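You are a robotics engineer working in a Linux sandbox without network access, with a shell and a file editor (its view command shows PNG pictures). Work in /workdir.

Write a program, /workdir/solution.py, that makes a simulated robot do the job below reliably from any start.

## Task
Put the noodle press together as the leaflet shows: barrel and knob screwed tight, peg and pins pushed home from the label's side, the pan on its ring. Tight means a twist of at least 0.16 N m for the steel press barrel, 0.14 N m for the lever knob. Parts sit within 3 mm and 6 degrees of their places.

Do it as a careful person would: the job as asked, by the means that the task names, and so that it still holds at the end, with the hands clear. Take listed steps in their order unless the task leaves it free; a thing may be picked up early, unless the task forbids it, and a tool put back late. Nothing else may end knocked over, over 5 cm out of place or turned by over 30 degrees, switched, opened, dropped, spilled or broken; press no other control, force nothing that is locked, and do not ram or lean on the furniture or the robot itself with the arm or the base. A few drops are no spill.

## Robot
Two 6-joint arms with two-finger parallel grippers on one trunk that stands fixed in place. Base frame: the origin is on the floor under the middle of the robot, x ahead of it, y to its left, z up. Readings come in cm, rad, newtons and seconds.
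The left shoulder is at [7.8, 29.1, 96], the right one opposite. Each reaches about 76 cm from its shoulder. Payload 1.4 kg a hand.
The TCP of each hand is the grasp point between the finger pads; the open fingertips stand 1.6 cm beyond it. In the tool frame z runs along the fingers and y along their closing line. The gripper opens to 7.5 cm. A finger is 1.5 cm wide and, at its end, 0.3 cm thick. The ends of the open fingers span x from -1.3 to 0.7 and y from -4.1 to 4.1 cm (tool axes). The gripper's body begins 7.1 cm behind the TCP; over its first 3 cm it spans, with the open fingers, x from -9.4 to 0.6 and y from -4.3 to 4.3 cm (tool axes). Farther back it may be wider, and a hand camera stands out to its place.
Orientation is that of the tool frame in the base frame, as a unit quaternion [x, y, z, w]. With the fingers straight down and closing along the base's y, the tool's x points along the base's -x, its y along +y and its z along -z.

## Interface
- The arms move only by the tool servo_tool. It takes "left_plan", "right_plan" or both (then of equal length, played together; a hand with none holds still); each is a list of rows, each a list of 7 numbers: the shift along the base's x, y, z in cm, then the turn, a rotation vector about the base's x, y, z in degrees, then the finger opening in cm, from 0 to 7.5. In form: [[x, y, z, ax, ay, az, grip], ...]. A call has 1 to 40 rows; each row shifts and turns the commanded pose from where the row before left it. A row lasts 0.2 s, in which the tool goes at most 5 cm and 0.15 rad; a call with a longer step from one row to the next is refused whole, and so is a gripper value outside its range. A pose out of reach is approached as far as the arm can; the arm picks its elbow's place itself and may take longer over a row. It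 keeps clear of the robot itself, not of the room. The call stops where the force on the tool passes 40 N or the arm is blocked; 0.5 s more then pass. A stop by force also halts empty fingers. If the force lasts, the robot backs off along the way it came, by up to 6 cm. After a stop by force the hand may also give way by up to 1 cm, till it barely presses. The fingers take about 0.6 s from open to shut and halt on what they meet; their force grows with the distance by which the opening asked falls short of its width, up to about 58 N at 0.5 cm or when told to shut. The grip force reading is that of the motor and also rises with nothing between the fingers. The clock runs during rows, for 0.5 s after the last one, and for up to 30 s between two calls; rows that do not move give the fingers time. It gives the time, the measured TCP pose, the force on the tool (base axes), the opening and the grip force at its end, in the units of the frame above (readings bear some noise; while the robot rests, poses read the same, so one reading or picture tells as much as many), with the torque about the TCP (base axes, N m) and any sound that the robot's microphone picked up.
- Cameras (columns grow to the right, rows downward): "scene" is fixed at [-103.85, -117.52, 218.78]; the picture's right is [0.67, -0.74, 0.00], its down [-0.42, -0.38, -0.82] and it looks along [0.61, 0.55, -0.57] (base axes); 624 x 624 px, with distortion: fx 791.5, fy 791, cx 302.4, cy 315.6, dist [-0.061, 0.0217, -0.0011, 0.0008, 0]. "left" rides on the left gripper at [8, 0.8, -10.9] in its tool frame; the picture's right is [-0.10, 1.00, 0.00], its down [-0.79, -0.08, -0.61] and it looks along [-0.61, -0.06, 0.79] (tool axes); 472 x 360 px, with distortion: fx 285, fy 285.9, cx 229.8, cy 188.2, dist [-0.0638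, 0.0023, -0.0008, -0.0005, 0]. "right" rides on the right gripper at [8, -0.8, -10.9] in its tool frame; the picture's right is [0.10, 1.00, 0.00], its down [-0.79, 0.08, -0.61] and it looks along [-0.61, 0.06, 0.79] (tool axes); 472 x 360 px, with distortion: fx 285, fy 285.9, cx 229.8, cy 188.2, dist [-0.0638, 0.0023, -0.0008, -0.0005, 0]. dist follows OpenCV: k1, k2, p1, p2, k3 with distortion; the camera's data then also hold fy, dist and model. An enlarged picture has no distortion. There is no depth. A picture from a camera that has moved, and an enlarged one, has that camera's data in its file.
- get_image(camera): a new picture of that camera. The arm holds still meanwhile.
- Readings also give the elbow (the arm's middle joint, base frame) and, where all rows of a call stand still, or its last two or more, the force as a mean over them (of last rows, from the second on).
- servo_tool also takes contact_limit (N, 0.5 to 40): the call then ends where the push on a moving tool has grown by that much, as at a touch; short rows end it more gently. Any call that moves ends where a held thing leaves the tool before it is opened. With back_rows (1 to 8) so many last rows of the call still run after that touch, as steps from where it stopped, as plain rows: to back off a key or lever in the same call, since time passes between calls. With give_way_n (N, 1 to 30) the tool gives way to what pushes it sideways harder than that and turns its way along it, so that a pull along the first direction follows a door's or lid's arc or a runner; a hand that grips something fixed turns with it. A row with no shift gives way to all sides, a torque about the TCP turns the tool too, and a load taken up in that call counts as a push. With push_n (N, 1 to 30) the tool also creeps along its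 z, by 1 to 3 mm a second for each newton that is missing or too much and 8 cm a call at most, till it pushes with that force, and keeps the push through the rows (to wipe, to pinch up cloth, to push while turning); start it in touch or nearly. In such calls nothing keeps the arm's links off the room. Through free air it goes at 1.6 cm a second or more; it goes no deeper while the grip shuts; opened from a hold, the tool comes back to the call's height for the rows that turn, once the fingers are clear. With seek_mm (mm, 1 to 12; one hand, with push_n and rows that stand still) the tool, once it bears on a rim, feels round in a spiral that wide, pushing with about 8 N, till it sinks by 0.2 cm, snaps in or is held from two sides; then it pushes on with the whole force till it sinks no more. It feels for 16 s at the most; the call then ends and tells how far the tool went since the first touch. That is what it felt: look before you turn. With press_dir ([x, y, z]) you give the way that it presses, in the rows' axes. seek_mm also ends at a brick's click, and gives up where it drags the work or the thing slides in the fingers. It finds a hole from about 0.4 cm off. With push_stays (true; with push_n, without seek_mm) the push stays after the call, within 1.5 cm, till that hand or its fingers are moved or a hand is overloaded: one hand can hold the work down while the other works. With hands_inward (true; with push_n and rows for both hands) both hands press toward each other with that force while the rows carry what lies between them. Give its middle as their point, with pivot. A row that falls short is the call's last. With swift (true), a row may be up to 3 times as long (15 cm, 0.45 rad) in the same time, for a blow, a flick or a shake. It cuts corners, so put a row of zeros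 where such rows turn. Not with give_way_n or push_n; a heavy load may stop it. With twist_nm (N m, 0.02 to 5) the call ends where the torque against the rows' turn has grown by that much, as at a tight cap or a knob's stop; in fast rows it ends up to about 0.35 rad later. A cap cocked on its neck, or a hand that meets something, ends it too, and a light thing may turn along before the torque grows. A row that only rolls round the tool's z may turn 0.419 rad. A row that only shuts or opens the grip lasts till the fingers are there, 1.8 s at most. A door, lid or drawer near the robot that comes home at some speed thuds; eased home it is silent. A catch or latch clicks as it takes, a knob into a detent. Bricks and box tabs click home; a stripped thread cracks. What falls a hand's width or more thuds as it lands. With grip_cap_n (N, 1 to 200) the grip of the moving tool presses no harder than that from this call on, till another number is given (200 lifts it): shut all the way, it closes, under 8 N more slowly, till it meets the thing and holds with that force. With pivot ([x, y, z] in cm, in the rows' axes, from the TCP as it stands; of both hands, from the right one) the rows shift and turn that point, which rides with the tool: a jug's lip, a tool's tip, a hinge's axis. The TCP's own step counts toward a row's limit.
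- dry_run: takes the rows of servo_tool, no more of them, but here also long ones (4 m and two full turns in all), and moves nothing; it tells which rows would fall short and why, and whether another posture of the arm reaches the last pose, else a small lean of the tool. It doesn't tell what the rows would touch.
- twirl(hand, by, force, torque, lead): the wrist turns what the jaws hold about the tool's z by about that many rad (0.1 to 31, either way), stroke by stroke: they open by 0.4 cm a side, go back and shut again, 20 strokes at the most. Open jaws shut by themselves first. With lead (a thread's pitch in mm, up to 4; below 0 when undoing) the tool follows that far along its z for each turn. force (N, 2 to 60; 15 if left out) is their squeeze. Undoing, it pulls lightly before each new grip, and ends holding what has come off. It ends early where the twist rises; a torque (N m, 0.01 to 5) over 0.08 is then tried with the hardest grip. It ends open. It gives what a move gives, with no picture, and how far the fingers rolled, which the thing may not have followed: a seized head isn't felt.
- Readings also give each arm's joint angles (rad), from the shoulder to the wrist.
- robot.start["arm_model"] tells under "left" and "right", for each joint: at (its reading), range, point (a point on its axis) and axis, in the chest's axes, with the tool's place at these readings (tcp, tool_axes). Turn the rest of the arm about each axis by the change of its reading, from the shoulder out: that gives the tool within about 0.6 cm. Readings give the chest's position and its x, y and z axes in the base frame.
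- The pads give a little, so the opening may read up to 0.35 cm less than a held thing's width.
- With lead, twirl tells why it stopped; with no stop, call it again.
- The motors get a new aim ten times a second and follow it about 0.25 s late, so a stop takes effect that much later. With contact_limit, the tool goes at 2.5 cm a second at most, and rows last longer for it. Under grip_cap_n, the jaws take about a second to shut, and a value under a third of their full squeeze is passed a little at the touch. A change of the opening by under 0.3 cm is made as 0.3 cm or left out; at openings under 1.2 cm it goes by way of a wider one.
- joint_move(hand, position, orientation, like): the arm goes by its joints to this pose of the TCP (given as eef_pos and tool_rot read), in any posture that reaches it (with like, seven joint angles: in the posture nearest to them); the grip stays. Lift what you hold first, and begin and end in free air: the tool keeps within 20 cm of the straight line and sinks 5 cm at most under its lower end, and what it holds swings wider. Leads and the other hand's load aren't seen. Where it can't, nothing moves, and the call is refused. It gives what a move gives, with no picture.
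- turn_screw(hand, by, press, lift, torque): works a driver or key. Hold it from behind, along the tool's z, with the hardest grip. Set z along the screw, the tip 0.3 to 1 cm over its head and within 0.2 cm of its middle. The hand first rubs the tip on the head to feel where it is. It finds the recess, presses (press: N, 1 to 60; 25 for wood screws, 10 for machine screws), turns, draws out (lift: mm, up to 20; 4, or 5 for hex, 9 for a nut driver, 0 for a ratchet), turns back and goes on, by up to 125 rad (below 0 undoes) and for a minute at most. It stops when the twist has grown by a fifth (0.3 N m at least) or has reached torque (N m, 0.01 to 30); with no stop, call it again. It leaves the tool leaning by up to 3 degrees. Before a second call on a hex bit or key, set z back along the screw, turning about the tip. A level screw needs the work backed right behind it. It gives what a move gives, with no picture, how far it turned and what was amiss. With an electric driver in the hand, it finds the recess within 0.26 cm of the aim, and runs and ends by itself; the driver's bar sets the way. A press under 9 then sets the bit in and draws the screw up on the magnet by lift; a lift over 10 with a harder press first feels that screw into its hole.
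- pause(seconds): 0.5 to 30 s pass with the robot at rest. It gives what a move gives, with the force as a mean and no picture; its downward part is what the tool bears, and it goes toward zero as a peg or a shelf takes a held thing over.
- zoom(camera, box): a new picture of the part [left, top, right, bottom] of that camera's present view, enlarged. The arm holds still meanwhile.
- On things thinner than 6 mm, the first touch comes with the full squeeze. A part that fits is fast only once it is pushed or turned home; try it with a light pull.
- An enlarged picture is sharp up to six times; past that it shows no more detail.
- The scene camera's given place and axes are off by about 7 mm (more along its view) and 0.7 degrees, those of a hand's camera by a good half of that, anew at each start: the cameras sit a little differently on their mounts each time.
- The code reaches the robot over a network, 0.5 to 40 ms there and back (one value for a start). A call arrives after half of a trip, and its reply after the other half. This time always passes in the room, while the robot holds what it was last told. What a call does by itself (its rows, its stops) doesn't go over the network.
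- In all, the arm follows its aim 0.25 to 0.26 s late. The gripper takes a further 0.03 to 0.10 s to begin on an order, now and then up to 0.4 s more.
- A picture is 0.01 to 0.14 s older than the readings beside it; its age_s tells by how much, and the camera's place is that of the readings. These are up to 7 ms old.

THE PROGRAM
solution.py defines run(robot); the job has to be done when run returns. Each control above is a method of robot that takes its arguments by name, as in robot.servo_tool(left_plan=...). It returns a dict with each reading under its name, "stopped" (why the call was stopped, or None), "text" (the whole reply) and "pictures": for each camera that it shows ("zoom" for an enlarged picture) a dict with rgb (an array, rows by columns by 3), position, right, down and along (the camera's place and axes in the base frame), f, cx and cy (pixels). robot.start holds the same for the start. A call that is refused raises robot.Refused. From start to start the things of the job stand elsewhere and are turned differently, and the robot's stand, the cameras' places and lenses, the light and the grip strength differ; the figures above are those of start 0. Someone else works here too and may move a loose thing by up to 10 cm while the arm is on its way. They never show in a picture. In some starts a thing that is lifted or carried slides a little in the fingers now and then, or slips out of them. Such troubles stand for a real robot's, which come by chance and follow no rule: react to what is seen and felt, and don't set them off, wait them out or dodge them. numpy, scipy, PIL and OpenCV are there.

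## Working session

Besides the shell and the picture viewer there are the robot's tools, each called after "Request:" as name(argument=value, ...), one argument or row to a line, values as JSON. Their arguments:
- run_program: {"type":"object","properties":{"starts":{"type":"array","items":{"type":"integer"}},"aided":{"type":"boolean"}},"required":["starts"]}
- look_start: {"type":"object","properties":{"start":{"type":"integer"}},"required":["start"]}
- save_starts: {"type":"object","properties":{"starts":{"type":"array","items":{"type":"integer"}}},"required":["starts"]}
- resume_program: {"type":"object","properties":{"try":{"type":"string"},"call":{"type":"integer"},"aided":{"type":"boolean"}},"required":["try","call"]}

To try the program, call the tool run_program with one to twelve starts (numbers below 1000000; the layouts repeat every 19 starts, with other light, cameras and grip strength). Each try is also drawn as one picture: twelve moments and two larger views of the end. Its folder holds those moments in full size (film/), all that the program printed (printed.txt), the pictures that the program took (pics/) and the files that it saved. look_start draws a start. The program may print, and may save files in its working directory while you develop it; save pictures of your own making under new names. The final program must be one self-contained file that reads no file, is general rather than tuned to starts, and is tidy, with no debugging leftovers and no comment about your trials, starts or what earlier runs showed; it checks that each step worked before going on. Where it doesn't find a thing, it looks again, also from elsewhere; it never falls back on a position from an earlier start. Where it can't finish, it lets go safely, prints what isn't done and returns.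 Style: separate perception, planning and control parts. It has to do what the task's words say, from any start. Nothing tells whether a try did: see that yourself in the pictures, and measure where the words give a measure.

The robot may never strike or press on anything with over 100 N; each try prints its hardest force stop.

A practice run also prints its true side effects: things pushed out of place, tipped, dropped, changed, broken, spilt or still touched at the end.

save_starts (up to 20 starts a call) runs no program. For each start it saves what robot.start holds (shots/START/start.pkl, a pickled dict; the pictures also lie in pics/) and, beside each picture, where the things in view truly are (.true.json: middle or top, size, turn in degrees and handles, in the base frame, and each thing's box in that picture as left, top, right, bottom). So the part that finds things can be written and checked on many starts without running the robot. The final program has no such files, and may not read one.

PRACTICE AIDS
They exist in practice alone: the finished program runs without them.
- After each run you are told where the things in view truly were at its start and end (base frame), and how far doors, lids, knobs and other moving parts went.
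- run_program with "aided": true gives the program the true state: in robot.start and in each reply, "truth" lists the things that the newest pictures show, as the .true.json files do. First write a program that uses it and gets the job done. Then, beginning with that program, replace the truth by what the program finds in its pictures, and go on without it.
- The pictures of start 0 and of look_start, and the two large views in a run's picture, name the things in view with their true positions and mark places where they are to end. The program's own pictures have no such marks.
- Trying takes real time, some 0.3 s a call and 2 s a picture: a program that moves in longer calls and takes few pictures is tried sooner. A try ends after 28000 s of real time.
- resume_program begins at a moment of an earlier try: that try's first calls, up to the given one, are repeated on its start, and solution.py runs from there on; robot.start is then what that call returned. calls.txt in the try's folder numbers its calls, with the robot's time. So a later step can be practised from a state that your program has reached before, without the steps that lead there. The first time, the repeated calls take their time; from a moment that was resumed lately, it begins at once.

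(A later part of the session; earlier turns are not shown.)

```bash
cd /workdir && cat src/g_job*
```

```text
# ======================================================================================
# The job
# ======================================================================================

WEIGHTS = {"die": 2.2, "barrel": 2.2, "pan": 1.5, "upright": 0.6, "lever": 0.6, "plunger": 0.5}
TIGHT = 0.38
FLEX = 0.022
FAST = {"peg": 0.9, "pin": 0.9, "plunger": 0.7, "barrel": 0.0, "knob": 0.0}
PLAY = {"upright": spread6(0.03, (0.6, 0.6, 0.5)), "plunger": spread6(0.04, (0.3, 0.3, 2.5)),
        "lever": spread6((0.15, 0.06, 0.04), (0.5, 0.2, 0.4))}
SEATED_SPREAD = {"peg": spread6((0.05, 0.8, 0.05), 0.5), "pin": spread6((0.08, 0.8, 0.08), 0.8)}


def say(*words):
    print(*words)


class Job:
    def __init__(self, robot):
        self.rig, self.room = Rig(robot), Room()
        self.arms = self.rig.arms
        self.planner = Planner(self.room, self.arms)
        self.done = []

    # ---- moving about

    def go(self, arm, q):
        other = self.rig.other(arm)
        if not arm.held and arm.width > arm.grip + 1:
            self.rig.set_grip(arm, arm.grip)
        try:
            corners = self.planner.path(arm, q, other.joints())
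        except Stuck:
            if np.abs(other.joints() - PARKED).max() < 0.1:
                raise
            self.park(other)
            corners = self.planner.path(arm, q, other.joints())
        self.rig.travel(arm, corners)

    def park(self, arm):
        if np.abs(arm.joints() - PARKED).max() > 0.1:
            self.rig.travel(arm, self.planner.path(arm, PARKED, self.rig.other(arm).joints()))

    def rise(self, arm):
        """Bring the hand above all that may stand on the bench, by the way that it has most room on."""
        tool, lid = arm.tool(), Space(arm, [(UNSEEN, np.eye(4), 0.0)], None, arm.width)
        if lid.gaps(arm.joints()) > 1.0:
            return
        known = self.planner.space(arm, arm.width, other=self.rig.other(arm).joints(), load=True, unseen=False)
        q = arm.joints() + self.planner.random.normal(size=(3000, 6)) * (0.15, 0.4, 0.4, 0.5, 0.3, 0.3)
        q = q[known.room(q) > 0.1]
        q = q[np.minimum(lid.gaps(q), known.gaps(q)) > 1.5]
        costs = norm((arm.calibration.forward(q) - tool)[:, :2, 3]) + 4 * norm(q - arm.joints())
        for goal in q[np.argsort(costs)[:40]]:
            gaps = known.gaps(straight(arm.joints(), goal))
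            if gaps.min() > min(gaps[0] - 0.1, FREE):
                return self.rig.travel(arm, [arm.joints(), goal])
        self.rig.travel(arm, find_path(known, arm.joints(), q[costs.argmin()] if len(q) else PARKED))

    def begin_way(self, arm, way):
        """Go to the first pose of a way, with the other arm clear of all of it."""
        other, q = self.rig.other(arm), arm.calibration.inverse(way)
        if np.isnan(q).any():
            raise Stuck("out of the %s arm's reach" % arm.hand)
        space = self.planner.space(arm, 7.5, self.room.bodies, other.joints(), load=True)
        if space.gaps(q, bench=False).min() < 2.0:
            self.park(other)
        self.go(arm, q[0])

    # ---- looking

    def survey(self, count, area=REACH_AREA):
        """Pictures of an area of the bench, taken from above all that may stand on it."""
        pictures = []
        for arm in self.arms.values():
            points = area[SIDE[arm.hand] * (area[:, 1] - 14) > -10 - 20 * (len(area) < 500)]
            if len(points) and not arm.held:
                self.park(self.rig.other(arm))
                arm.grip = 0.0
                for q in self.planner.survey(arm, at_height(points[::len(points) // 250 + 1], BENCH), count):
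                    self.go(arm, q)
                    pictures.append(self.rig.picture(arm.hand))
        return pictures

    def study_stand(self, pose, count=6):
        """Pictures of the stand from many postures of each arm."""
        pictures = []
        for arm in list(self.arms.values())[::-1]:
            self.park(self.rig.other(arm))
            shun = []
            for along in np.resize([-5.0, 0.0, 5.0], count):
                self.go(arm, self.planner.view(arm, apply(pose, [(along, 0, 10)]), (22, 45), shun[-2:], lowest=25, roam=True))
                pictures.append(self.rig.picture(arm.hand))
                shun.append(pictures[-1].pose()[:3, 2])
        return pictures

    def take_stock(self):
        """Calibrate the arms on the stand, then find the bench and all things on it."""
        room = self.room
        for _ in range(3):
            overview = self.survey(9)
            guesses = rough_stands(overview)
            if not guesses:
                continue
            closer = self.study_stand(guesses[0])
            stand, agreement = calibrate(closer, rough_stands(closer) + guesses)
            say("calibrated", agreement)
            if agreement.min() > 0.4 and agreement.mean() > 0.58:
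                break
        else:
            raise Stuck("the stand can't be made out")
        if any(m.count > 100 and m.quality < 0.3 for m in adjust(closer + overview, [stand])):
            say("survey anew")
            overview = self.survey(9)
        pictures = closer + overview
        room.stand, room.bodies = stand, [stand]
        room.map_bench(Finder(pictures, [stand]).bench())
        room.seek(pictures, upset=False)
        adjust(pictures, room.bodies)

    def search(self):
        """Look for missing things: first around their last places, then all over the bench."""
        room = self.room
        for count in (3, 4, 9, 9):
            if not room.missing or room.stand is None:
                return
            say("search", room.missing, count)
            for arm in self.arms.values():
                self.rise(arm)
            area = REACH_AREA
            if room.last_seen and count < 9:
                area = area[norm(area[:, None] - np.array(room.last_seen)[:, :2]).min(1) < 5 * count]
            pictures = self.survey(count, area)
            room.check(pictures)
            room.seek(pictures, upset=True)
            say("found", [(b.kind, place_of(b.pose()), b.pose()[2, 2].round(2)) for b in room.bodies[-2:]])
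        if "stand" in room.missing:
            raise Stuck("can't find the stand")
        say("GIVEN UP", room.missing)
        room.missing, room.last_seen = [], []

    def refind(self, body, pictures, spread=0.6, angle=4.0):
        """Fit a thing on the bench anew; tells how far it was off, in cm."""
        before = body.pose()
        for widen in (1, 3):
            stand_on_bench(body, before, on_top(spread * widen, angle * widen))
            quality, count = fit(pictures, [body], self.room.bodies)[body]
            say("refind", body.kind, round(quality, 2), count, body.error.value[[0, 1, 5]])
            if quality > 0.45 and count > 25:
                break
        else:
            stand_on_bench(body, before, on_top(spread, angle))
            self.room.lose(body)
        self.room.check(pictures)
        if self.room.missing:
            raise Stuck("the %s is not where it was" % self.room.missing[0])
        return norm(apply(body.pose(), body.shape.skin) - apply(before, body.shape.skin)).max()

    # ---- taking and putting down

    def close_on(self, transfer):
        """From before a thing, go in and shut the fingers on it."""
        arm, body = transfer.arm, transfer.body
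        tool, before = body.pose() @ transfer.grasp, arm.grip
        self.rig.glide(arm, backed(tool, 2.5))
        self.rig.glide(arm, tool, pace=0.8)
        self.rig.settle(arm, tool, within=0.16, angle=2.0, along=0.13, tries=3)
        self.rig.set_grip(arm, 0.0)
        say("grip", body.kind, arm.hand, arm.width, pose_error(arm.tool(), tool))
        if not max(transfer.width - 0.55, 0.3 * transfer.width) < arm.width < transfer.width + 0.3:
            self.rig.set_grip(arm, before)
            self.rig.glide(arm, backed(tool, 5.0))
            raise Stuck("missed the " + body.kind)

    def grip(self, transfer):
        arm, body = transfer.arm, transfer.body
        arm.grip = opening(transfer.width)
        self.begin_way(arm, bench_ways(body.pose() @ transfer.grasp)[:3])
        if self.refind(body, [self.rig.picture(arm.hand)]) > 1.5:
            self.room.lose(body)
            raise Stuck("the %s has moved" % body.kind)
        self.close_on(transfer)

    def take_up(self, transfer):
        arm, body = transfer.arm, transfer.body
        off = untwist(inv(arm.tool()) @ body.pose() @ transfer.grasp) * (1, 0, 1, 0, 1, 0)
        body.put(twist(off), HELD_SPREAD, inv(transfer.grasp), arm)
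        arm.held, arm.weight, arm.held_width = body, WEIGHTS.get(body.kind, 0.2), transfer.width

    def pick(self, transfer):
        self.grip(transfer)
        self.take_up(transfer)
        self.rig.glide(transfer.arm, moved(transfer.arm.tool(), 3.5 * Z), pace=0.9)

    def check_hold(self, arm, pictures):
        """See how the part sits in the fingers; tells how far it has slid, in cm."""
        body = arm.held
        before = body.local()
        quality = fit_held(pictures, body, self.room.bodies)
        slid = norm(apply(body.local(), body.shape.skin) - apply(before, body.shape.skin)).max()
        say("hold" if slid < 0.7 else "SLID", body.kind, quality, slid, untwist(body.local() @ inv(before)), "down", -arm.tool()[2, :3])
        return slid

    def let_go(self, arm, room=2.2, back=5.5):
        self.rig.relax(arm)
        arm.held = None
        self.rig.set_grip(arm, min(arm.width + room, 7.5))
        self.rig.glide(arm, backed(arm.tool(), back))

    def put_down(self, arm, spot):
        body = arm.held
        self.begin_way(arm, bench_ways(spot @ inv(body.local()))[::-1])
        self.check_hold(arm, [self.rig.picture(arm.hand)])
        tool, foot = spot @ inv(body.local()), apply(body.local(), np.zeros(3))
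        self.rig.glide(arm, moved(tool, 0.6 * Z))
        self.rig.settle(arm, moved(tool, 0.6 * Z), foot, within=0.4, angle=0.8, along=0.2, tries=3)
        self.rig.glide(arm, moved(arm.tool(), (tool[2, 3] - arm.tool()[2, 3] - 0.25) * Z), pace=0.3, free=False)
        stand_on_bench(body, moved(spot, np.r_[(arm.tool() - tool)[:2, 3], 0]), on_top(0.3, 3))
        self.let_go(arm)
        self.refind(body, [self.rig.picture(arm.hand)])

    def put_away(self, arm):
        transfer = self.planner.relay(arm.held, self.next_step(arm.held), place_of(self.room.stand.pose())[None])
        if transfer is None:
            raise Stuck("no place for the " + arm.held.kind)
        self.put_down(arm, transfer.spot)

    def next_step(self, body):
        return next(s for s in STEPS if s.kind == body.kind and s.name not in self.room.seated)

    def pull_nearer(self, body, arm, way, touch):
        arm.grip = 0.0
        self.begin_way(arm, way)
        before = body.middle()
        if self.refind(body, [self.rig.picture(arm.hand)]) > 1.5:
            raise Stuck("the %s has moved" % body.kind)
        way = moved(way, body.middle() - before)
        pull = (way[3] - way[1])[:3, 3]
        self.rig.glide(arm, moved(way[1], 0.6 * Z), pace=0.8)
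        self.rig.settle(arm, moved(way[1], 0.6 * Z), touch, within=0.25, angle=3.0, along=0.3, tries=3)
        for tool, force in ((way[1], -3.5 * Z), (way[3], -3.5 * Z + 1.5 * unit(pull))):
            self.rig.press({arm: (self.rig.line(arm, [moved(tool, -0.2 * Z)], 0.6), arm.wrench(force, touch))})
            say("pull", body.kind, arm.hand, pose_error(tool, arm.tool(), touch)[:3], arm.force)
        stand_on_bench(body, moved(body.pose(), pull), on_top(1.0, 10))
        self.rig.relax(arm)
        self.rig.glide(arm, moved(arm.tool(), 4 * Z))
        self.refind(body, [self.rig.picture(arm.hand)], 1.0, 10)

    def relay(self, body, keep_out, waiting=()):
        """Put a part elsewhere on the bench; failing that, move one that hems it in, or pull it nearer."""
        for leeway in (0.0, 0.35, 0.7):
            transfer = self.planner.relay(body, self.next_step(body), keep_out, waiting, leeway)
            if transfer:
                say("relay", body.kind, transfer.arm.hand, place_of(transfer.spot), transfer.cost, leeway)
                self.pick(transfer)
                return self.put_down(transfer.arm, transfer.spot)
            if leeway == 0.35:
                blockers = [b for b in self.planner.blockers(body) if b not in waiting]
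                if blockers:
                    return self.relay(blockers[0], keep_out, (*waiting, body))
                slide = self.planner.slide(body)
                if slide:
                    return self.pull_nearer(body, *slide)
        raise Stuck("no way to take the " + body.kind)

    # ---- moving the stand

    def drag(self, transfer, places):
        """Slide the stand by its post, stretch by stretch, with a look after each."""
        arm, stand = transfer.arm, self.room.stand
        self.grip(transfer)
        grasp = inv(stand.pose()) @ arm.tool()
        for stretch in np.array_split(places[1:], len(places) // 7 + 1) + [places[-1:]]:
            try:
                path = self.rig.line(arm, bench_poses(stretch) @ grasp, pace=1.5)
                tools = arm.calibration.forward(np.vstack([arm.joints(), path]))
                self.rig.press({arm: (path, sliding_wrenches(tools @ inv(grasp), tools[:, :3, 3])[1:])})
            except Stuck:
                break
            finally:
                stand_on_bench(stand, on_bench(*place_of(arm.tool() @ inv(grasp))), on_top(0.7, 4, lean=1.0))
            quality, _ = fit([self.rig.picture(arm.hand)], [stand], self.room.bodies)[stand]
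            say("drag lag", pose_error(arm.tool(), tools[-1]), arm.width, quality, stand.error.value)
            place = place_of(stand.pose())
            stand_on_bench(stand, on_bench(*place), on_top(0.7, 4))
            grasp = inv(stand.pose()) @ arm.tool()
            if (quality < 0.35 or norm((place - stretch[-1])[:2]) + 15 * abs(wrap(place[2] - stretch[-1][2])) > 4
                    or norm(grasp[:3, 3] - transfer.grasp[:3, 3]) > 0.9 or arm.width > transfer.width + 0.35):
                break
        self.let_go(arm)
        self.refind(stand, [self.rig.picture(arm.hand)])

    def place_stand(self):
        for _ in range(20):
            if self.planner.stand_is_placed():
                return
            places, blocking = self.planner.stand_route()
            blocking = blocking or self.planner.shadowed()
            say("route", places[0], len(places), [b.kind for b in blocking])
            if blocking:
                self.relay(blocking[0], places)
            else:
                self.drag(*self.planner.strokes(places, first_only=True)[0])

    # ---- putting a part into the press

    def fetch(self, step):
        """Take up a step's part in a grasp that serves at the press, from a better place if need be."""
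        self.place_stand()
        for _ in range(5):
            bodies = [b for b in self.room.loose() if b.kind == step.kind]
            if not bodies:
                self.room.missing.append(step.kind)
< truncated lines 316-377 >
...rm best."""
        stand, body, other = self.room.stand, arm.held, self.rig.other(arm)
        for _ in range(3):
            costs = self.planner.seat_costs(arm, step, body, inv(body.local())[None], np.array([arm.held_width]),
                                            stand.pose(), leeway=0.7 if step.kind in DRIVEN else 0.3)[0]
            say("line up", step.name, costs.min())
            if np.isinf(costs.min()):
                break
            body.rest = body.rest @ inv(SYMMETRY[step.kind][costs.argmin()])
            self.begin_way(arm, stand.pose() @ step.route @ inv(body.local()))
            self.watch(arm, step.stages[0])
            pictures = [self.rig.picture(arm.hand), self.rig.picture(other.hand)]
            if self.check_hold(arm, pictures) < 1.2:
                self.measure(arm, step.stages[0], body, HELD_SPREAD, pictures)
                return
        self.put_away(arm)
        raise Stuck("the %s sits badly in the fingers" % body.kind)

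    def aim(self, arm, step, aside):
        """Bring the held part to hover right before its place."""
        for _ in range(3):
            way, tip = self.way(arm, step)
            target, inward = moved(way[1], aside), self.inward(step)
            if norm(pose_error(arm.tool(), target)[:3]) > 0.5:
                self.rig.glide(arm, target, pace=0.6)
            self.rig.settle(arm, target, tip, within=0.07, angle=0.8, axis=inward, along=0.2)
            self.measure(arm, step, arm.held, 0.5 * HELD_SPREAD)
            way, tip = self.way(arm, step)
            miss = pose_error(arm.tool(), moved(way[1], aside), tip)
            say("miss", in_stand(self, miss[:3]), in_stand(self, miss[3:]) / DEG)
            if norm(np.cross(miss[:3], inward)) < 0.12 and norm(miss[3:]) < 1.5 * DEG:
                break

    def push_in(self, arm, step):
        """Advance the part with as much force as it takes; tells whether it has passed the rim."""
        (*_, goal), tip = self.way(arm, step)
        inward, force, sliding = self.inward(step), 0.0, 0.0
        miss = pose_error(arm.tool(), goal, tip)[:3]
        for _ in range(24):
            before = miss @ inward
            entered = before < step.depth - 0.4
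            aim = max(before - 1.2 if entered else step.depth - 0.8, -0.25)
            target = moved(goal, -aim * inward) if entered else moved(arm.tool(), miss - aim * inward)
            self.rig.press({arm: (self.rig.line(arm, [target], 0.4), arm.wrench(force * inward, tip))})
            miss = pose_error(arm.tool(), goal, tip)[:3]
            short = miss @ inward
            say("push", round(force, 1), "at", in_stand(self, -miss), in_stand(self, pose_error(goal, arm.tool())[3:]) / DEG, "F", in_stand(self, arm.force))
            sliding = force if before - short > 0.3 else sliding
            most = sliding + step.firm if short < 0.2 else 24.0 if short < step.depth - 0.4 else 12.0
            astray = short > step.depth - 0.4 and norm(np.cross(miss, inward)) > 0.25
            if before - short < 0.1 and (astray or force >= most) or short < 0.3 and not step.firm:
                break
            force = np.clip(force + min(5 * (short - aim - 0.15), 4) + 4 * (short < 0.2), 0, max(most, force))
        if step.snug.any() and short < 0.3:
            self.rig.glide(arm, moved(arm.tool(), self.room.stand.pose()[:3, :3] @ step.snug), pace=0.2, free=False)
        return short < max(step.depth - 0.45, 0.3)

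    def back_up(self, arm, step):
        """Bring the other hand's fingertips to the far face of the press; gives its pose and their point."""
        other, stand, inward = self.rig.other(arm), self.room.stand, self.inward(step)
        tool, touch = self.planner.backing(other, step, arm.calibration.inverse(self.way(arm, step)[0][1:]))
        other.grip = BACKINGS[step.name][1]
        self.go(other, other.calibration.inverse(moved(tool, 4.0 * inward)))
        self.rig.glide(other, moved(tool, 1.5 * inward), pace=0.8)
        other.stance.slack.spread = spread6(0.3, 0.4)
        seen = fit([self.rig.picture(other.hand)], [stand, *self.room.seated.values()], self.room.bodies, [other.stance.slack], fixed=True)
        say("backer", [(round(q, 2), n) for q, n in seen.values()], other.stance.slack.value, (inv(stand.pose()) @ tool)[:3, :3].T.ravel())
        tool = tool @ inv(twist(other.stance.slack.value))
        self.rig.glide(other, moved(tool, 0.3 * inward), pace=0.5)
        self.rig.settle(other, moved(tool, 0.2 * inward), touch, within=0.25, angle=2.0, axis=inward, along=0.15, tries=3)
        return tool, touch

    def drive(self, arm, step, at_rim):
        """Push a peg or pin in while the other hand pushes back; tells whether it has passed the rim."""
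        (*_, goal), tip = self.way(arm, step)
        other, inward, short = self.rig.other(arm), self.inward(step), self.shortfall(arm, step)
        tool, touch = self.back_up(arm, step)
        force, balance, sliding, entered = 0.0, 0.0, 0.0, False
        try:
            for _ in range(60):
                before, target = short, moved(goal, -max(short - (0.7 if short > step.depth else 0.5), -0.3) * inward)
                self.rig.press({arm: (self.rig.line(arm, [target], 0.3), arm.wrench(force * inward, tip)),
                                other: (other.joints()[None], other.wrench(-max(force + balance, 0) * inward, touch))})
                miss = pose_error(arm.tool(), goal, tip)[:3]
                yielded = pose_error(tool, other.tool(), touch)[:3] @ inward
                short = miss @ inward + max(yielded, 0) * (force > 3)
                say("drive", force, balance, "at", in_stand(self, -miss), in_stand(self, pose_error(goal, arm.tool())[3:]) / DEG, "F", in_stand(self, arm.force),
                    "back", in_stand(self, pose_error(tool, other.tool(), touch)[:3]), "F", in_stand(self, other.force))
                balance = np.clip(balance + 4 * (yielded - np.clip(yielded, -0.35, 0.15)) * (force > 0), -3, 5)
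                entered = short < step.depth - 0.4 - FLEX * force
                most = max(sliding + 6, 12) if short < 0.25 else 30 if entered else at_rim
                stalled = before - short < 0.2
                if stalled and force >= most or norm(np.cross(miss, inward)) > 0.8 or yielded > 1.2:
                    break
                force, sliding = force + 2.0 * stalled, force if short > 0.5 else sliding
        finally:
            self.rig.relax(arm, other)
            self.rig.glide(other, moved(other.tool(), 4.0 * inward), free=False)
        return entered and self.is_fast(arm, step)

    def screw(self, arm, step):
        """Turn the part on stroke by stroke till it withstands the tightening torque."""
        body, goal = arm.held, self.way(arm, step)[0][-1]
        seat, grasp, down = goal @ body.local(), inv(body.local()), np.r_[-3 * Z, 0, 0, 0]
        self.park(self.rig.other(arm))
        back, on = self.planner.roll_range(arm, goal, arm.held_width + 1.6, [body])
        say("range", back, on)

        def rolled():
            return wrap(yaw_of(goal) - yaw_of(arm.tool()) - (back + on) / 2) + (back + on) / 2

        def arc(start, end, pace, height):
            angles = np.linspace(start, end, int(abs(end - start) / pace) + 2)
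            return arm.calibration.inverse(np.array([moved(seat @ turn(Z, -a) @ grasp, height * Z) for a in angles]))

        def stroke(angles, **stops):
            """Turn on through some angles; tells whether the torque has come."""
            height = max((arm.tool() - goal)[2, 3], 0)
            for start, end in zip(angles, angles[1:]):
                self.rig.press({arm: (arc(start, end, 0.05, height)[1:], down)}, **stops)
                say('stroke at', pose_error(goal, arm.tool())[:3], 'roll %.3f' % rolled(), 'F', arm.force, 'T', arm.torque, 'w', arm.width)
                if norm((arm.tool() - goal)[:2, 3]) > 1.0:
                    raise Halted("the fingers walk off")
                if arm.torque[2] > TIGHT:
                    return True
            return False

        def regrip(angle):
            self.rig.relax(arm)
            self.rig.set_grip(arm, arm.held_width + 1.6)
            self.rig.follow({arm: arc(rolled(), angle, 0.12, 0.3)}, free=False)
            self.rig.set_grip(arm, 0.0)
            if not arm.holds():
                raise Stuck("the %s has left the fingers" % body.kind)

        self.rig.glide(arm, moved(goal, min(step.depth - 0.3, self.shortfall(arm, step)) * Z), pace=0.3, free=False)
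        arm.weight = 0.0
        for _ in range(20):
            try:
                stroke(np.linspace(rolled(), on, 4), twist_nm=0.2)
                resists = arm.torque[2] > TIGHT
            except Halted:
                resists = True
            if resists:
                regrip(max(back, rolled() - 0.6))
                if stroke(rolled() + 0.035 * np.arange(8)):
                    return True
            regrip(back)
        raise Stuck("the %s does not tighten" % body.kind)

    def enter(self, arm, step):
        """Take the held part through one stage of its way, with new aims as long as it stays on the rim."""
        for attempt in range(5):
            inward = self.inward(step)
            if not self.is_fast(arm, step):
                self.aim(arm, step, np.cross(inward, self.planner.random.normal(size=3)) * 0.03 * attempt)
            if step.kind in SCREWED:
                return self.screw(arm, step)
            passed = self.drive(arm, step, 6 + 3 * attempt) if step.kind in DRIVEN else self.push_in(arm, step)
            say("inserted", step.name, passed, "short by", self.shortfall(arm, step))
            if passed:
                return
            self.rig.glide(arm, moved(arm.tool(), (self.shortfall(arm, step) - step.depth - 0.5) * inward), pace=0.3, free=False)
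            self.watch(arm, step)
        raise Stuck("the %s does not go in" % step.name)

    def insert(self, arm, step):
        """Take the held part to its seat and let go. On trouble, draw it out again unless it is fast."""
        try:
            if len(step.stages) > 1 and self.shortfall(arm, step.stages[0]) > 0.3:
                self.enter(arm, step.stages[0])
                self.watch(arm, step)
            self.enter(arm, step)
        except (Stuck, self.rig.robot.Refused):
            self.rig.relax(*self.arms.values())
            if arm.holds() and not self.is_fast(arm, step):
                self.rig.glide(arm, *self.room.stand.pose() @ step.route[1::-1] @ inv(arm.held.local()), free=False)
            else:
                self.release(arm, step)
            raise
        self.release(arm, step)

    def release(self, arm, step):
        short = np.clip(self.shortfall(arm, step), 0, step.depth) * (step.kind not in SCREWED)
        arm.held.put(moved(step.seat, -short * step.inward), spread6(0.3, 3), carrier=self.room.stand)
        self.room.seated[step.name] = arm.held
        self.let_go(arm, step.opening, 4.0)

    def inspect(self, arm, step):
        """Look at a part in the press, if need be from several sides; gives how far it is off its seat, in cm."""
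        body, looks = self.room.seated[step.name], []
        believed = body.local()
        for attempt in range(3):
            if attempt or step.kind in SCREWED + DRIVEN + ("pan",):
                self.watch(arm, step, apply(believed, np.zeros(3) if step.kind in DRIVEN else body.shape.middle))
            body.put(believed, SEATED_SPREAD.get(step.kind, spread6(0.3, 3)), carrier=self.room.stand)
            quality = self.measure(arm, step, body, body.error.spread * (1 + (attempt and not looks)))
            off = untwist(inv(step.seat) @ body.local())
            middle = apply(body.local(), step.middle) - apply(step.seat, step.middle)
            say("inspect", step.name, quality, middle, off[3:] / DEG)
            if quality > 0.35:
                looks.append((max(norm(middle), norm(off[3:]) / (18 * DEG)), body.local()))
                if looks[-1][0] < step.tolerance or len(looks) == 2:
                    break
        if not looks:
            del self.room.seated[step.name]
            self.room.lose(body)
            raise Stuck("the %s is not in the press" % step.name)
        off, pose = min(looks, key=lambda look: look[0])
        body.put(pose, spread6(0.1, 1), carrier=self.room.stand)
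        return off

    def retake(self, step):
        """Grip a part again that is in the press."""
        body = self.room.seated[step.name]
        transfer = self.planner.mending(body, step)
        arm = transfer.arm
        arm.grip = transfer.width + step.opening
        self.begin_way(arm, backed(body.pose() @ transfer.grasp, 4.0)[None])
        self.watch(arm, step, apply(body.local(), body.shape.middle))
        self.inspect(arm, step)
        self.close_on(transfer)
        self.take_up(transfer)
        del self.room.seated[step.name]
        return arm

    def install(self, step):
        """One try at a step; a part that is left off its seat is taken again on the next."""
        mending = step.name in self.room.seated
        if mending:
            arm = self.retake(step)
        else:
            arm = next((a for a in self.arms.values() if a.held), None)
            if arm and arm.held.kind != step.kind:
                arm = self.put_away(arm)
            arm = arm or self.fetch(step)
            self.line_up(arm, step)
        self.insert(arm, step)
        if self.inspect(arm, step) > step.tolerance + 0.1 * mending * self.planner.unrest:
            raise Stuck("the %s is off its seat" % step.name)
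        self.room.seated[step.name].put(step.seat, PLAY.get(step.kind, spread6(0.04, 0.3)), carrier=self.room.stand)
        self.done.append(step)

    # ---- the whole job

    def recover(self):
        """Press on nothing any more, and notice what has left the fingers."""
        self.rig.relax(*self.arms.values())
        for arm in self.arms.values():
            if arm.held and not arm.holds():
                self.room.lose(arm.held)
                arm.held = None

    def persist(self, action, *arguments, tries=10):
        """Try something again and again, less choosy each time, and find what has gone missing in between."""
        for attempt in range(tries):
            self.planner.unrest = 0.5 * attempt
            try:
                if attempt:
                    self.recover()
                self.search()
                return action(*arguments)
            except (Stuck, self.rig.robot.Refused) as trouble:
                say("TROUBLE", trouble)
                if attempt == tries - 1:
                    raise

    def stand_back(self):
        """Put down what is still held, and take both hands away from the work."""
        for arm in self.arms.values():
            for action in (lambda: arm.held and self.put_away(arm), lambda: self.park(arm)):
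                with contextlib.suppress(Stuck, self.rig.robot.Refused):
                    self.persist(action, tries=3)
```

```bash
cd /workdir && sed -n 310,380p src/g_job.py
```

```text
        """Take up a step's part in a grasp that serves at the press, from a better place if need be."""
        self.place_stand()
        for _ in range(5):
            bodies = [b for b in self.room.loose() if b.kind == step.kind]
            if not bodies:
                self.room.missing.append(step.kind)
                raise Stuck("can't find the " + step.kind)
            transfers = [t for t in (self.planner.direct(b, step) for b in bodies) if t]
            if transfers:
                transfer = min(transfers, key=lambda t: t.cost)
                say("fetch", step.name, transfer.arm.hand, transfer.cost, transfer.grasp[:3, 2])
                self.pick(transfer)
                return transfer.arm
            self.relay(bodies[self.planner.random.integers(len(bodies))], place_of(self.room.stand.pose())[None])
        raise Stuck("no grasp of the %s reaches the press" % step.kind)

    def inward(self, step):
        return self.room.stand.pose()[:3, :3] @ step.inward

    def guidance(self, step):
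        """How far the parts that guide a step stand off their places, where its part meets them."""
        tip = apply(step.way[1], step.tip)
        guides = [self.room.seated[name] for name in step.guides]
        offset = sum((apply(b.pivot @ twist(b.error.value) @ inv(b.pivot), tip) - tip for b in guides), np.zeros(3))
        return offset / max(len(guides), 1)

    def way(self, arm, step):
        """The tool's poses on its part's way into the press, and the part's tip on the tool."""
        held = arm.held.local()
        return self.room.stand.pose() @ moved(step.way, self.guidance(step)) @ inv(held), apply(held, step.tip)

    def shortfall(self, arm, step):
        way, tip = self.way(arm, step)
        return pose_error(arm.tool(), way[-1], tip)[:3] @ self.inward(step)

    def is_fast(self, arm, step):
        """Whether the held part has gone so far that the press holds it too."""
        return step.kind in FAST and self.shortfall(arm, step) < step.depth - FAST[step.kind]

    def watch(self, arm, step, point=None):
        """Bring the other hand's camera to where it sees the part meet the press, or a point of the press."""
        other, inward = self.rig.other(arm), self.inward(step)
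        way = self.way(arm, step)[0] if arm.held else np.array([arm.tool()] * 2)
        tip = apply(self.room.stand.pose(), apply(step.way[1], step.tip) if point is None else point)
        points = tip - np.outer([0.0, 1.5, 4.0] if arm.held and step.kind in DRIVEN else [0.0, 0.7, 1.7], inward)
        shun = [unit(tip - (way[1] @ arm.camera)[:3, 3]), 0.6 * inward]
        other.grip = 0.0
        self.go(other, self.planner.view(other, points, (16, 40), shun, [self.room.seated.get(step.name)],
                                         arm.calibration.inverse(way), lowest=30 if step.kind == "pin" else 12))

    def measure(self, arm, step, body, spread, pictures=None):
        """Fit the press, the parts that guide a step, and its own part, all as one arm sees them."""
        other, stand = self.rig.other(arm), self.room.stand
        pictures = pictures or [self.rig.picture(arm.hand), self.rig.picture(other.hand)]
        other.stance.slack.spread = spread6(0.3, 0.4)
        stand_on_bench(stand, on_bench(*place_of(stand.pose())), spread6((0.4, 0.4, 0.2), (0.3, 0.3, 1.5)))
        body.loosen(spread)
        guides = [self.room.seated[name] for name in step.guides]
        found = fit(pictures, [stand, *guides, body], self.room.bodies, [other.stance.slack])
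        say("measure", [(round(q, 2), n) for q, n in found.values()], "stand", stand.error.value, "part", body.error.value,
            "slack", other.stance.slack.value, "guides", self.guidance(step))
        if found[stand][0] < 0.45:
            self.room.lose(stand)
            raise Stuck("the stand is not where it was")
        return found[body][0]

    def line_up(self, arm, step):
        """Bring the held part to wait before its place, in that of its like turns which suits the arm best."""
        stand, body, other = self.room.stand, arm.held, self.rig.other(arm)
        for _ in range(3):
            costs = self.planner.seat_costs(arm, step, body, inv(body.local())[None], np.array([arm.held_width]),
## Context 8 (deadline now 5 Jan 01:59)
Run 027 (12 starts 38..56, ~1 h real, 12k tokens of output): only 54 (and maybe 42) finished. Failures: 2nd upright not going in (38,39,45), peg blocked (39), knob falls at regrip (40,51,56), knob >20 strokes (42,54), pan 'off seat' loops (42,54), far head refind (44), die refind (55), pins drop (54,56), pin near trunk (49), pin/stand (46).
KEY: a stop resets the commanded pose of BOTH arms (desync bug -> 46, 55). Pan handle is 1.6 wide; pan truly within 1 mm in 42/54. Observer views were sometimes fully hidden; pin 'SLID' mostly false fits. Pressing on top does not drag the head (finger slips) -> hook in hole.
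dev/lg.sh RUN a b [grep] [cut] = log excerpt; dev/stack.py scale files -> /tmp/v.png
```

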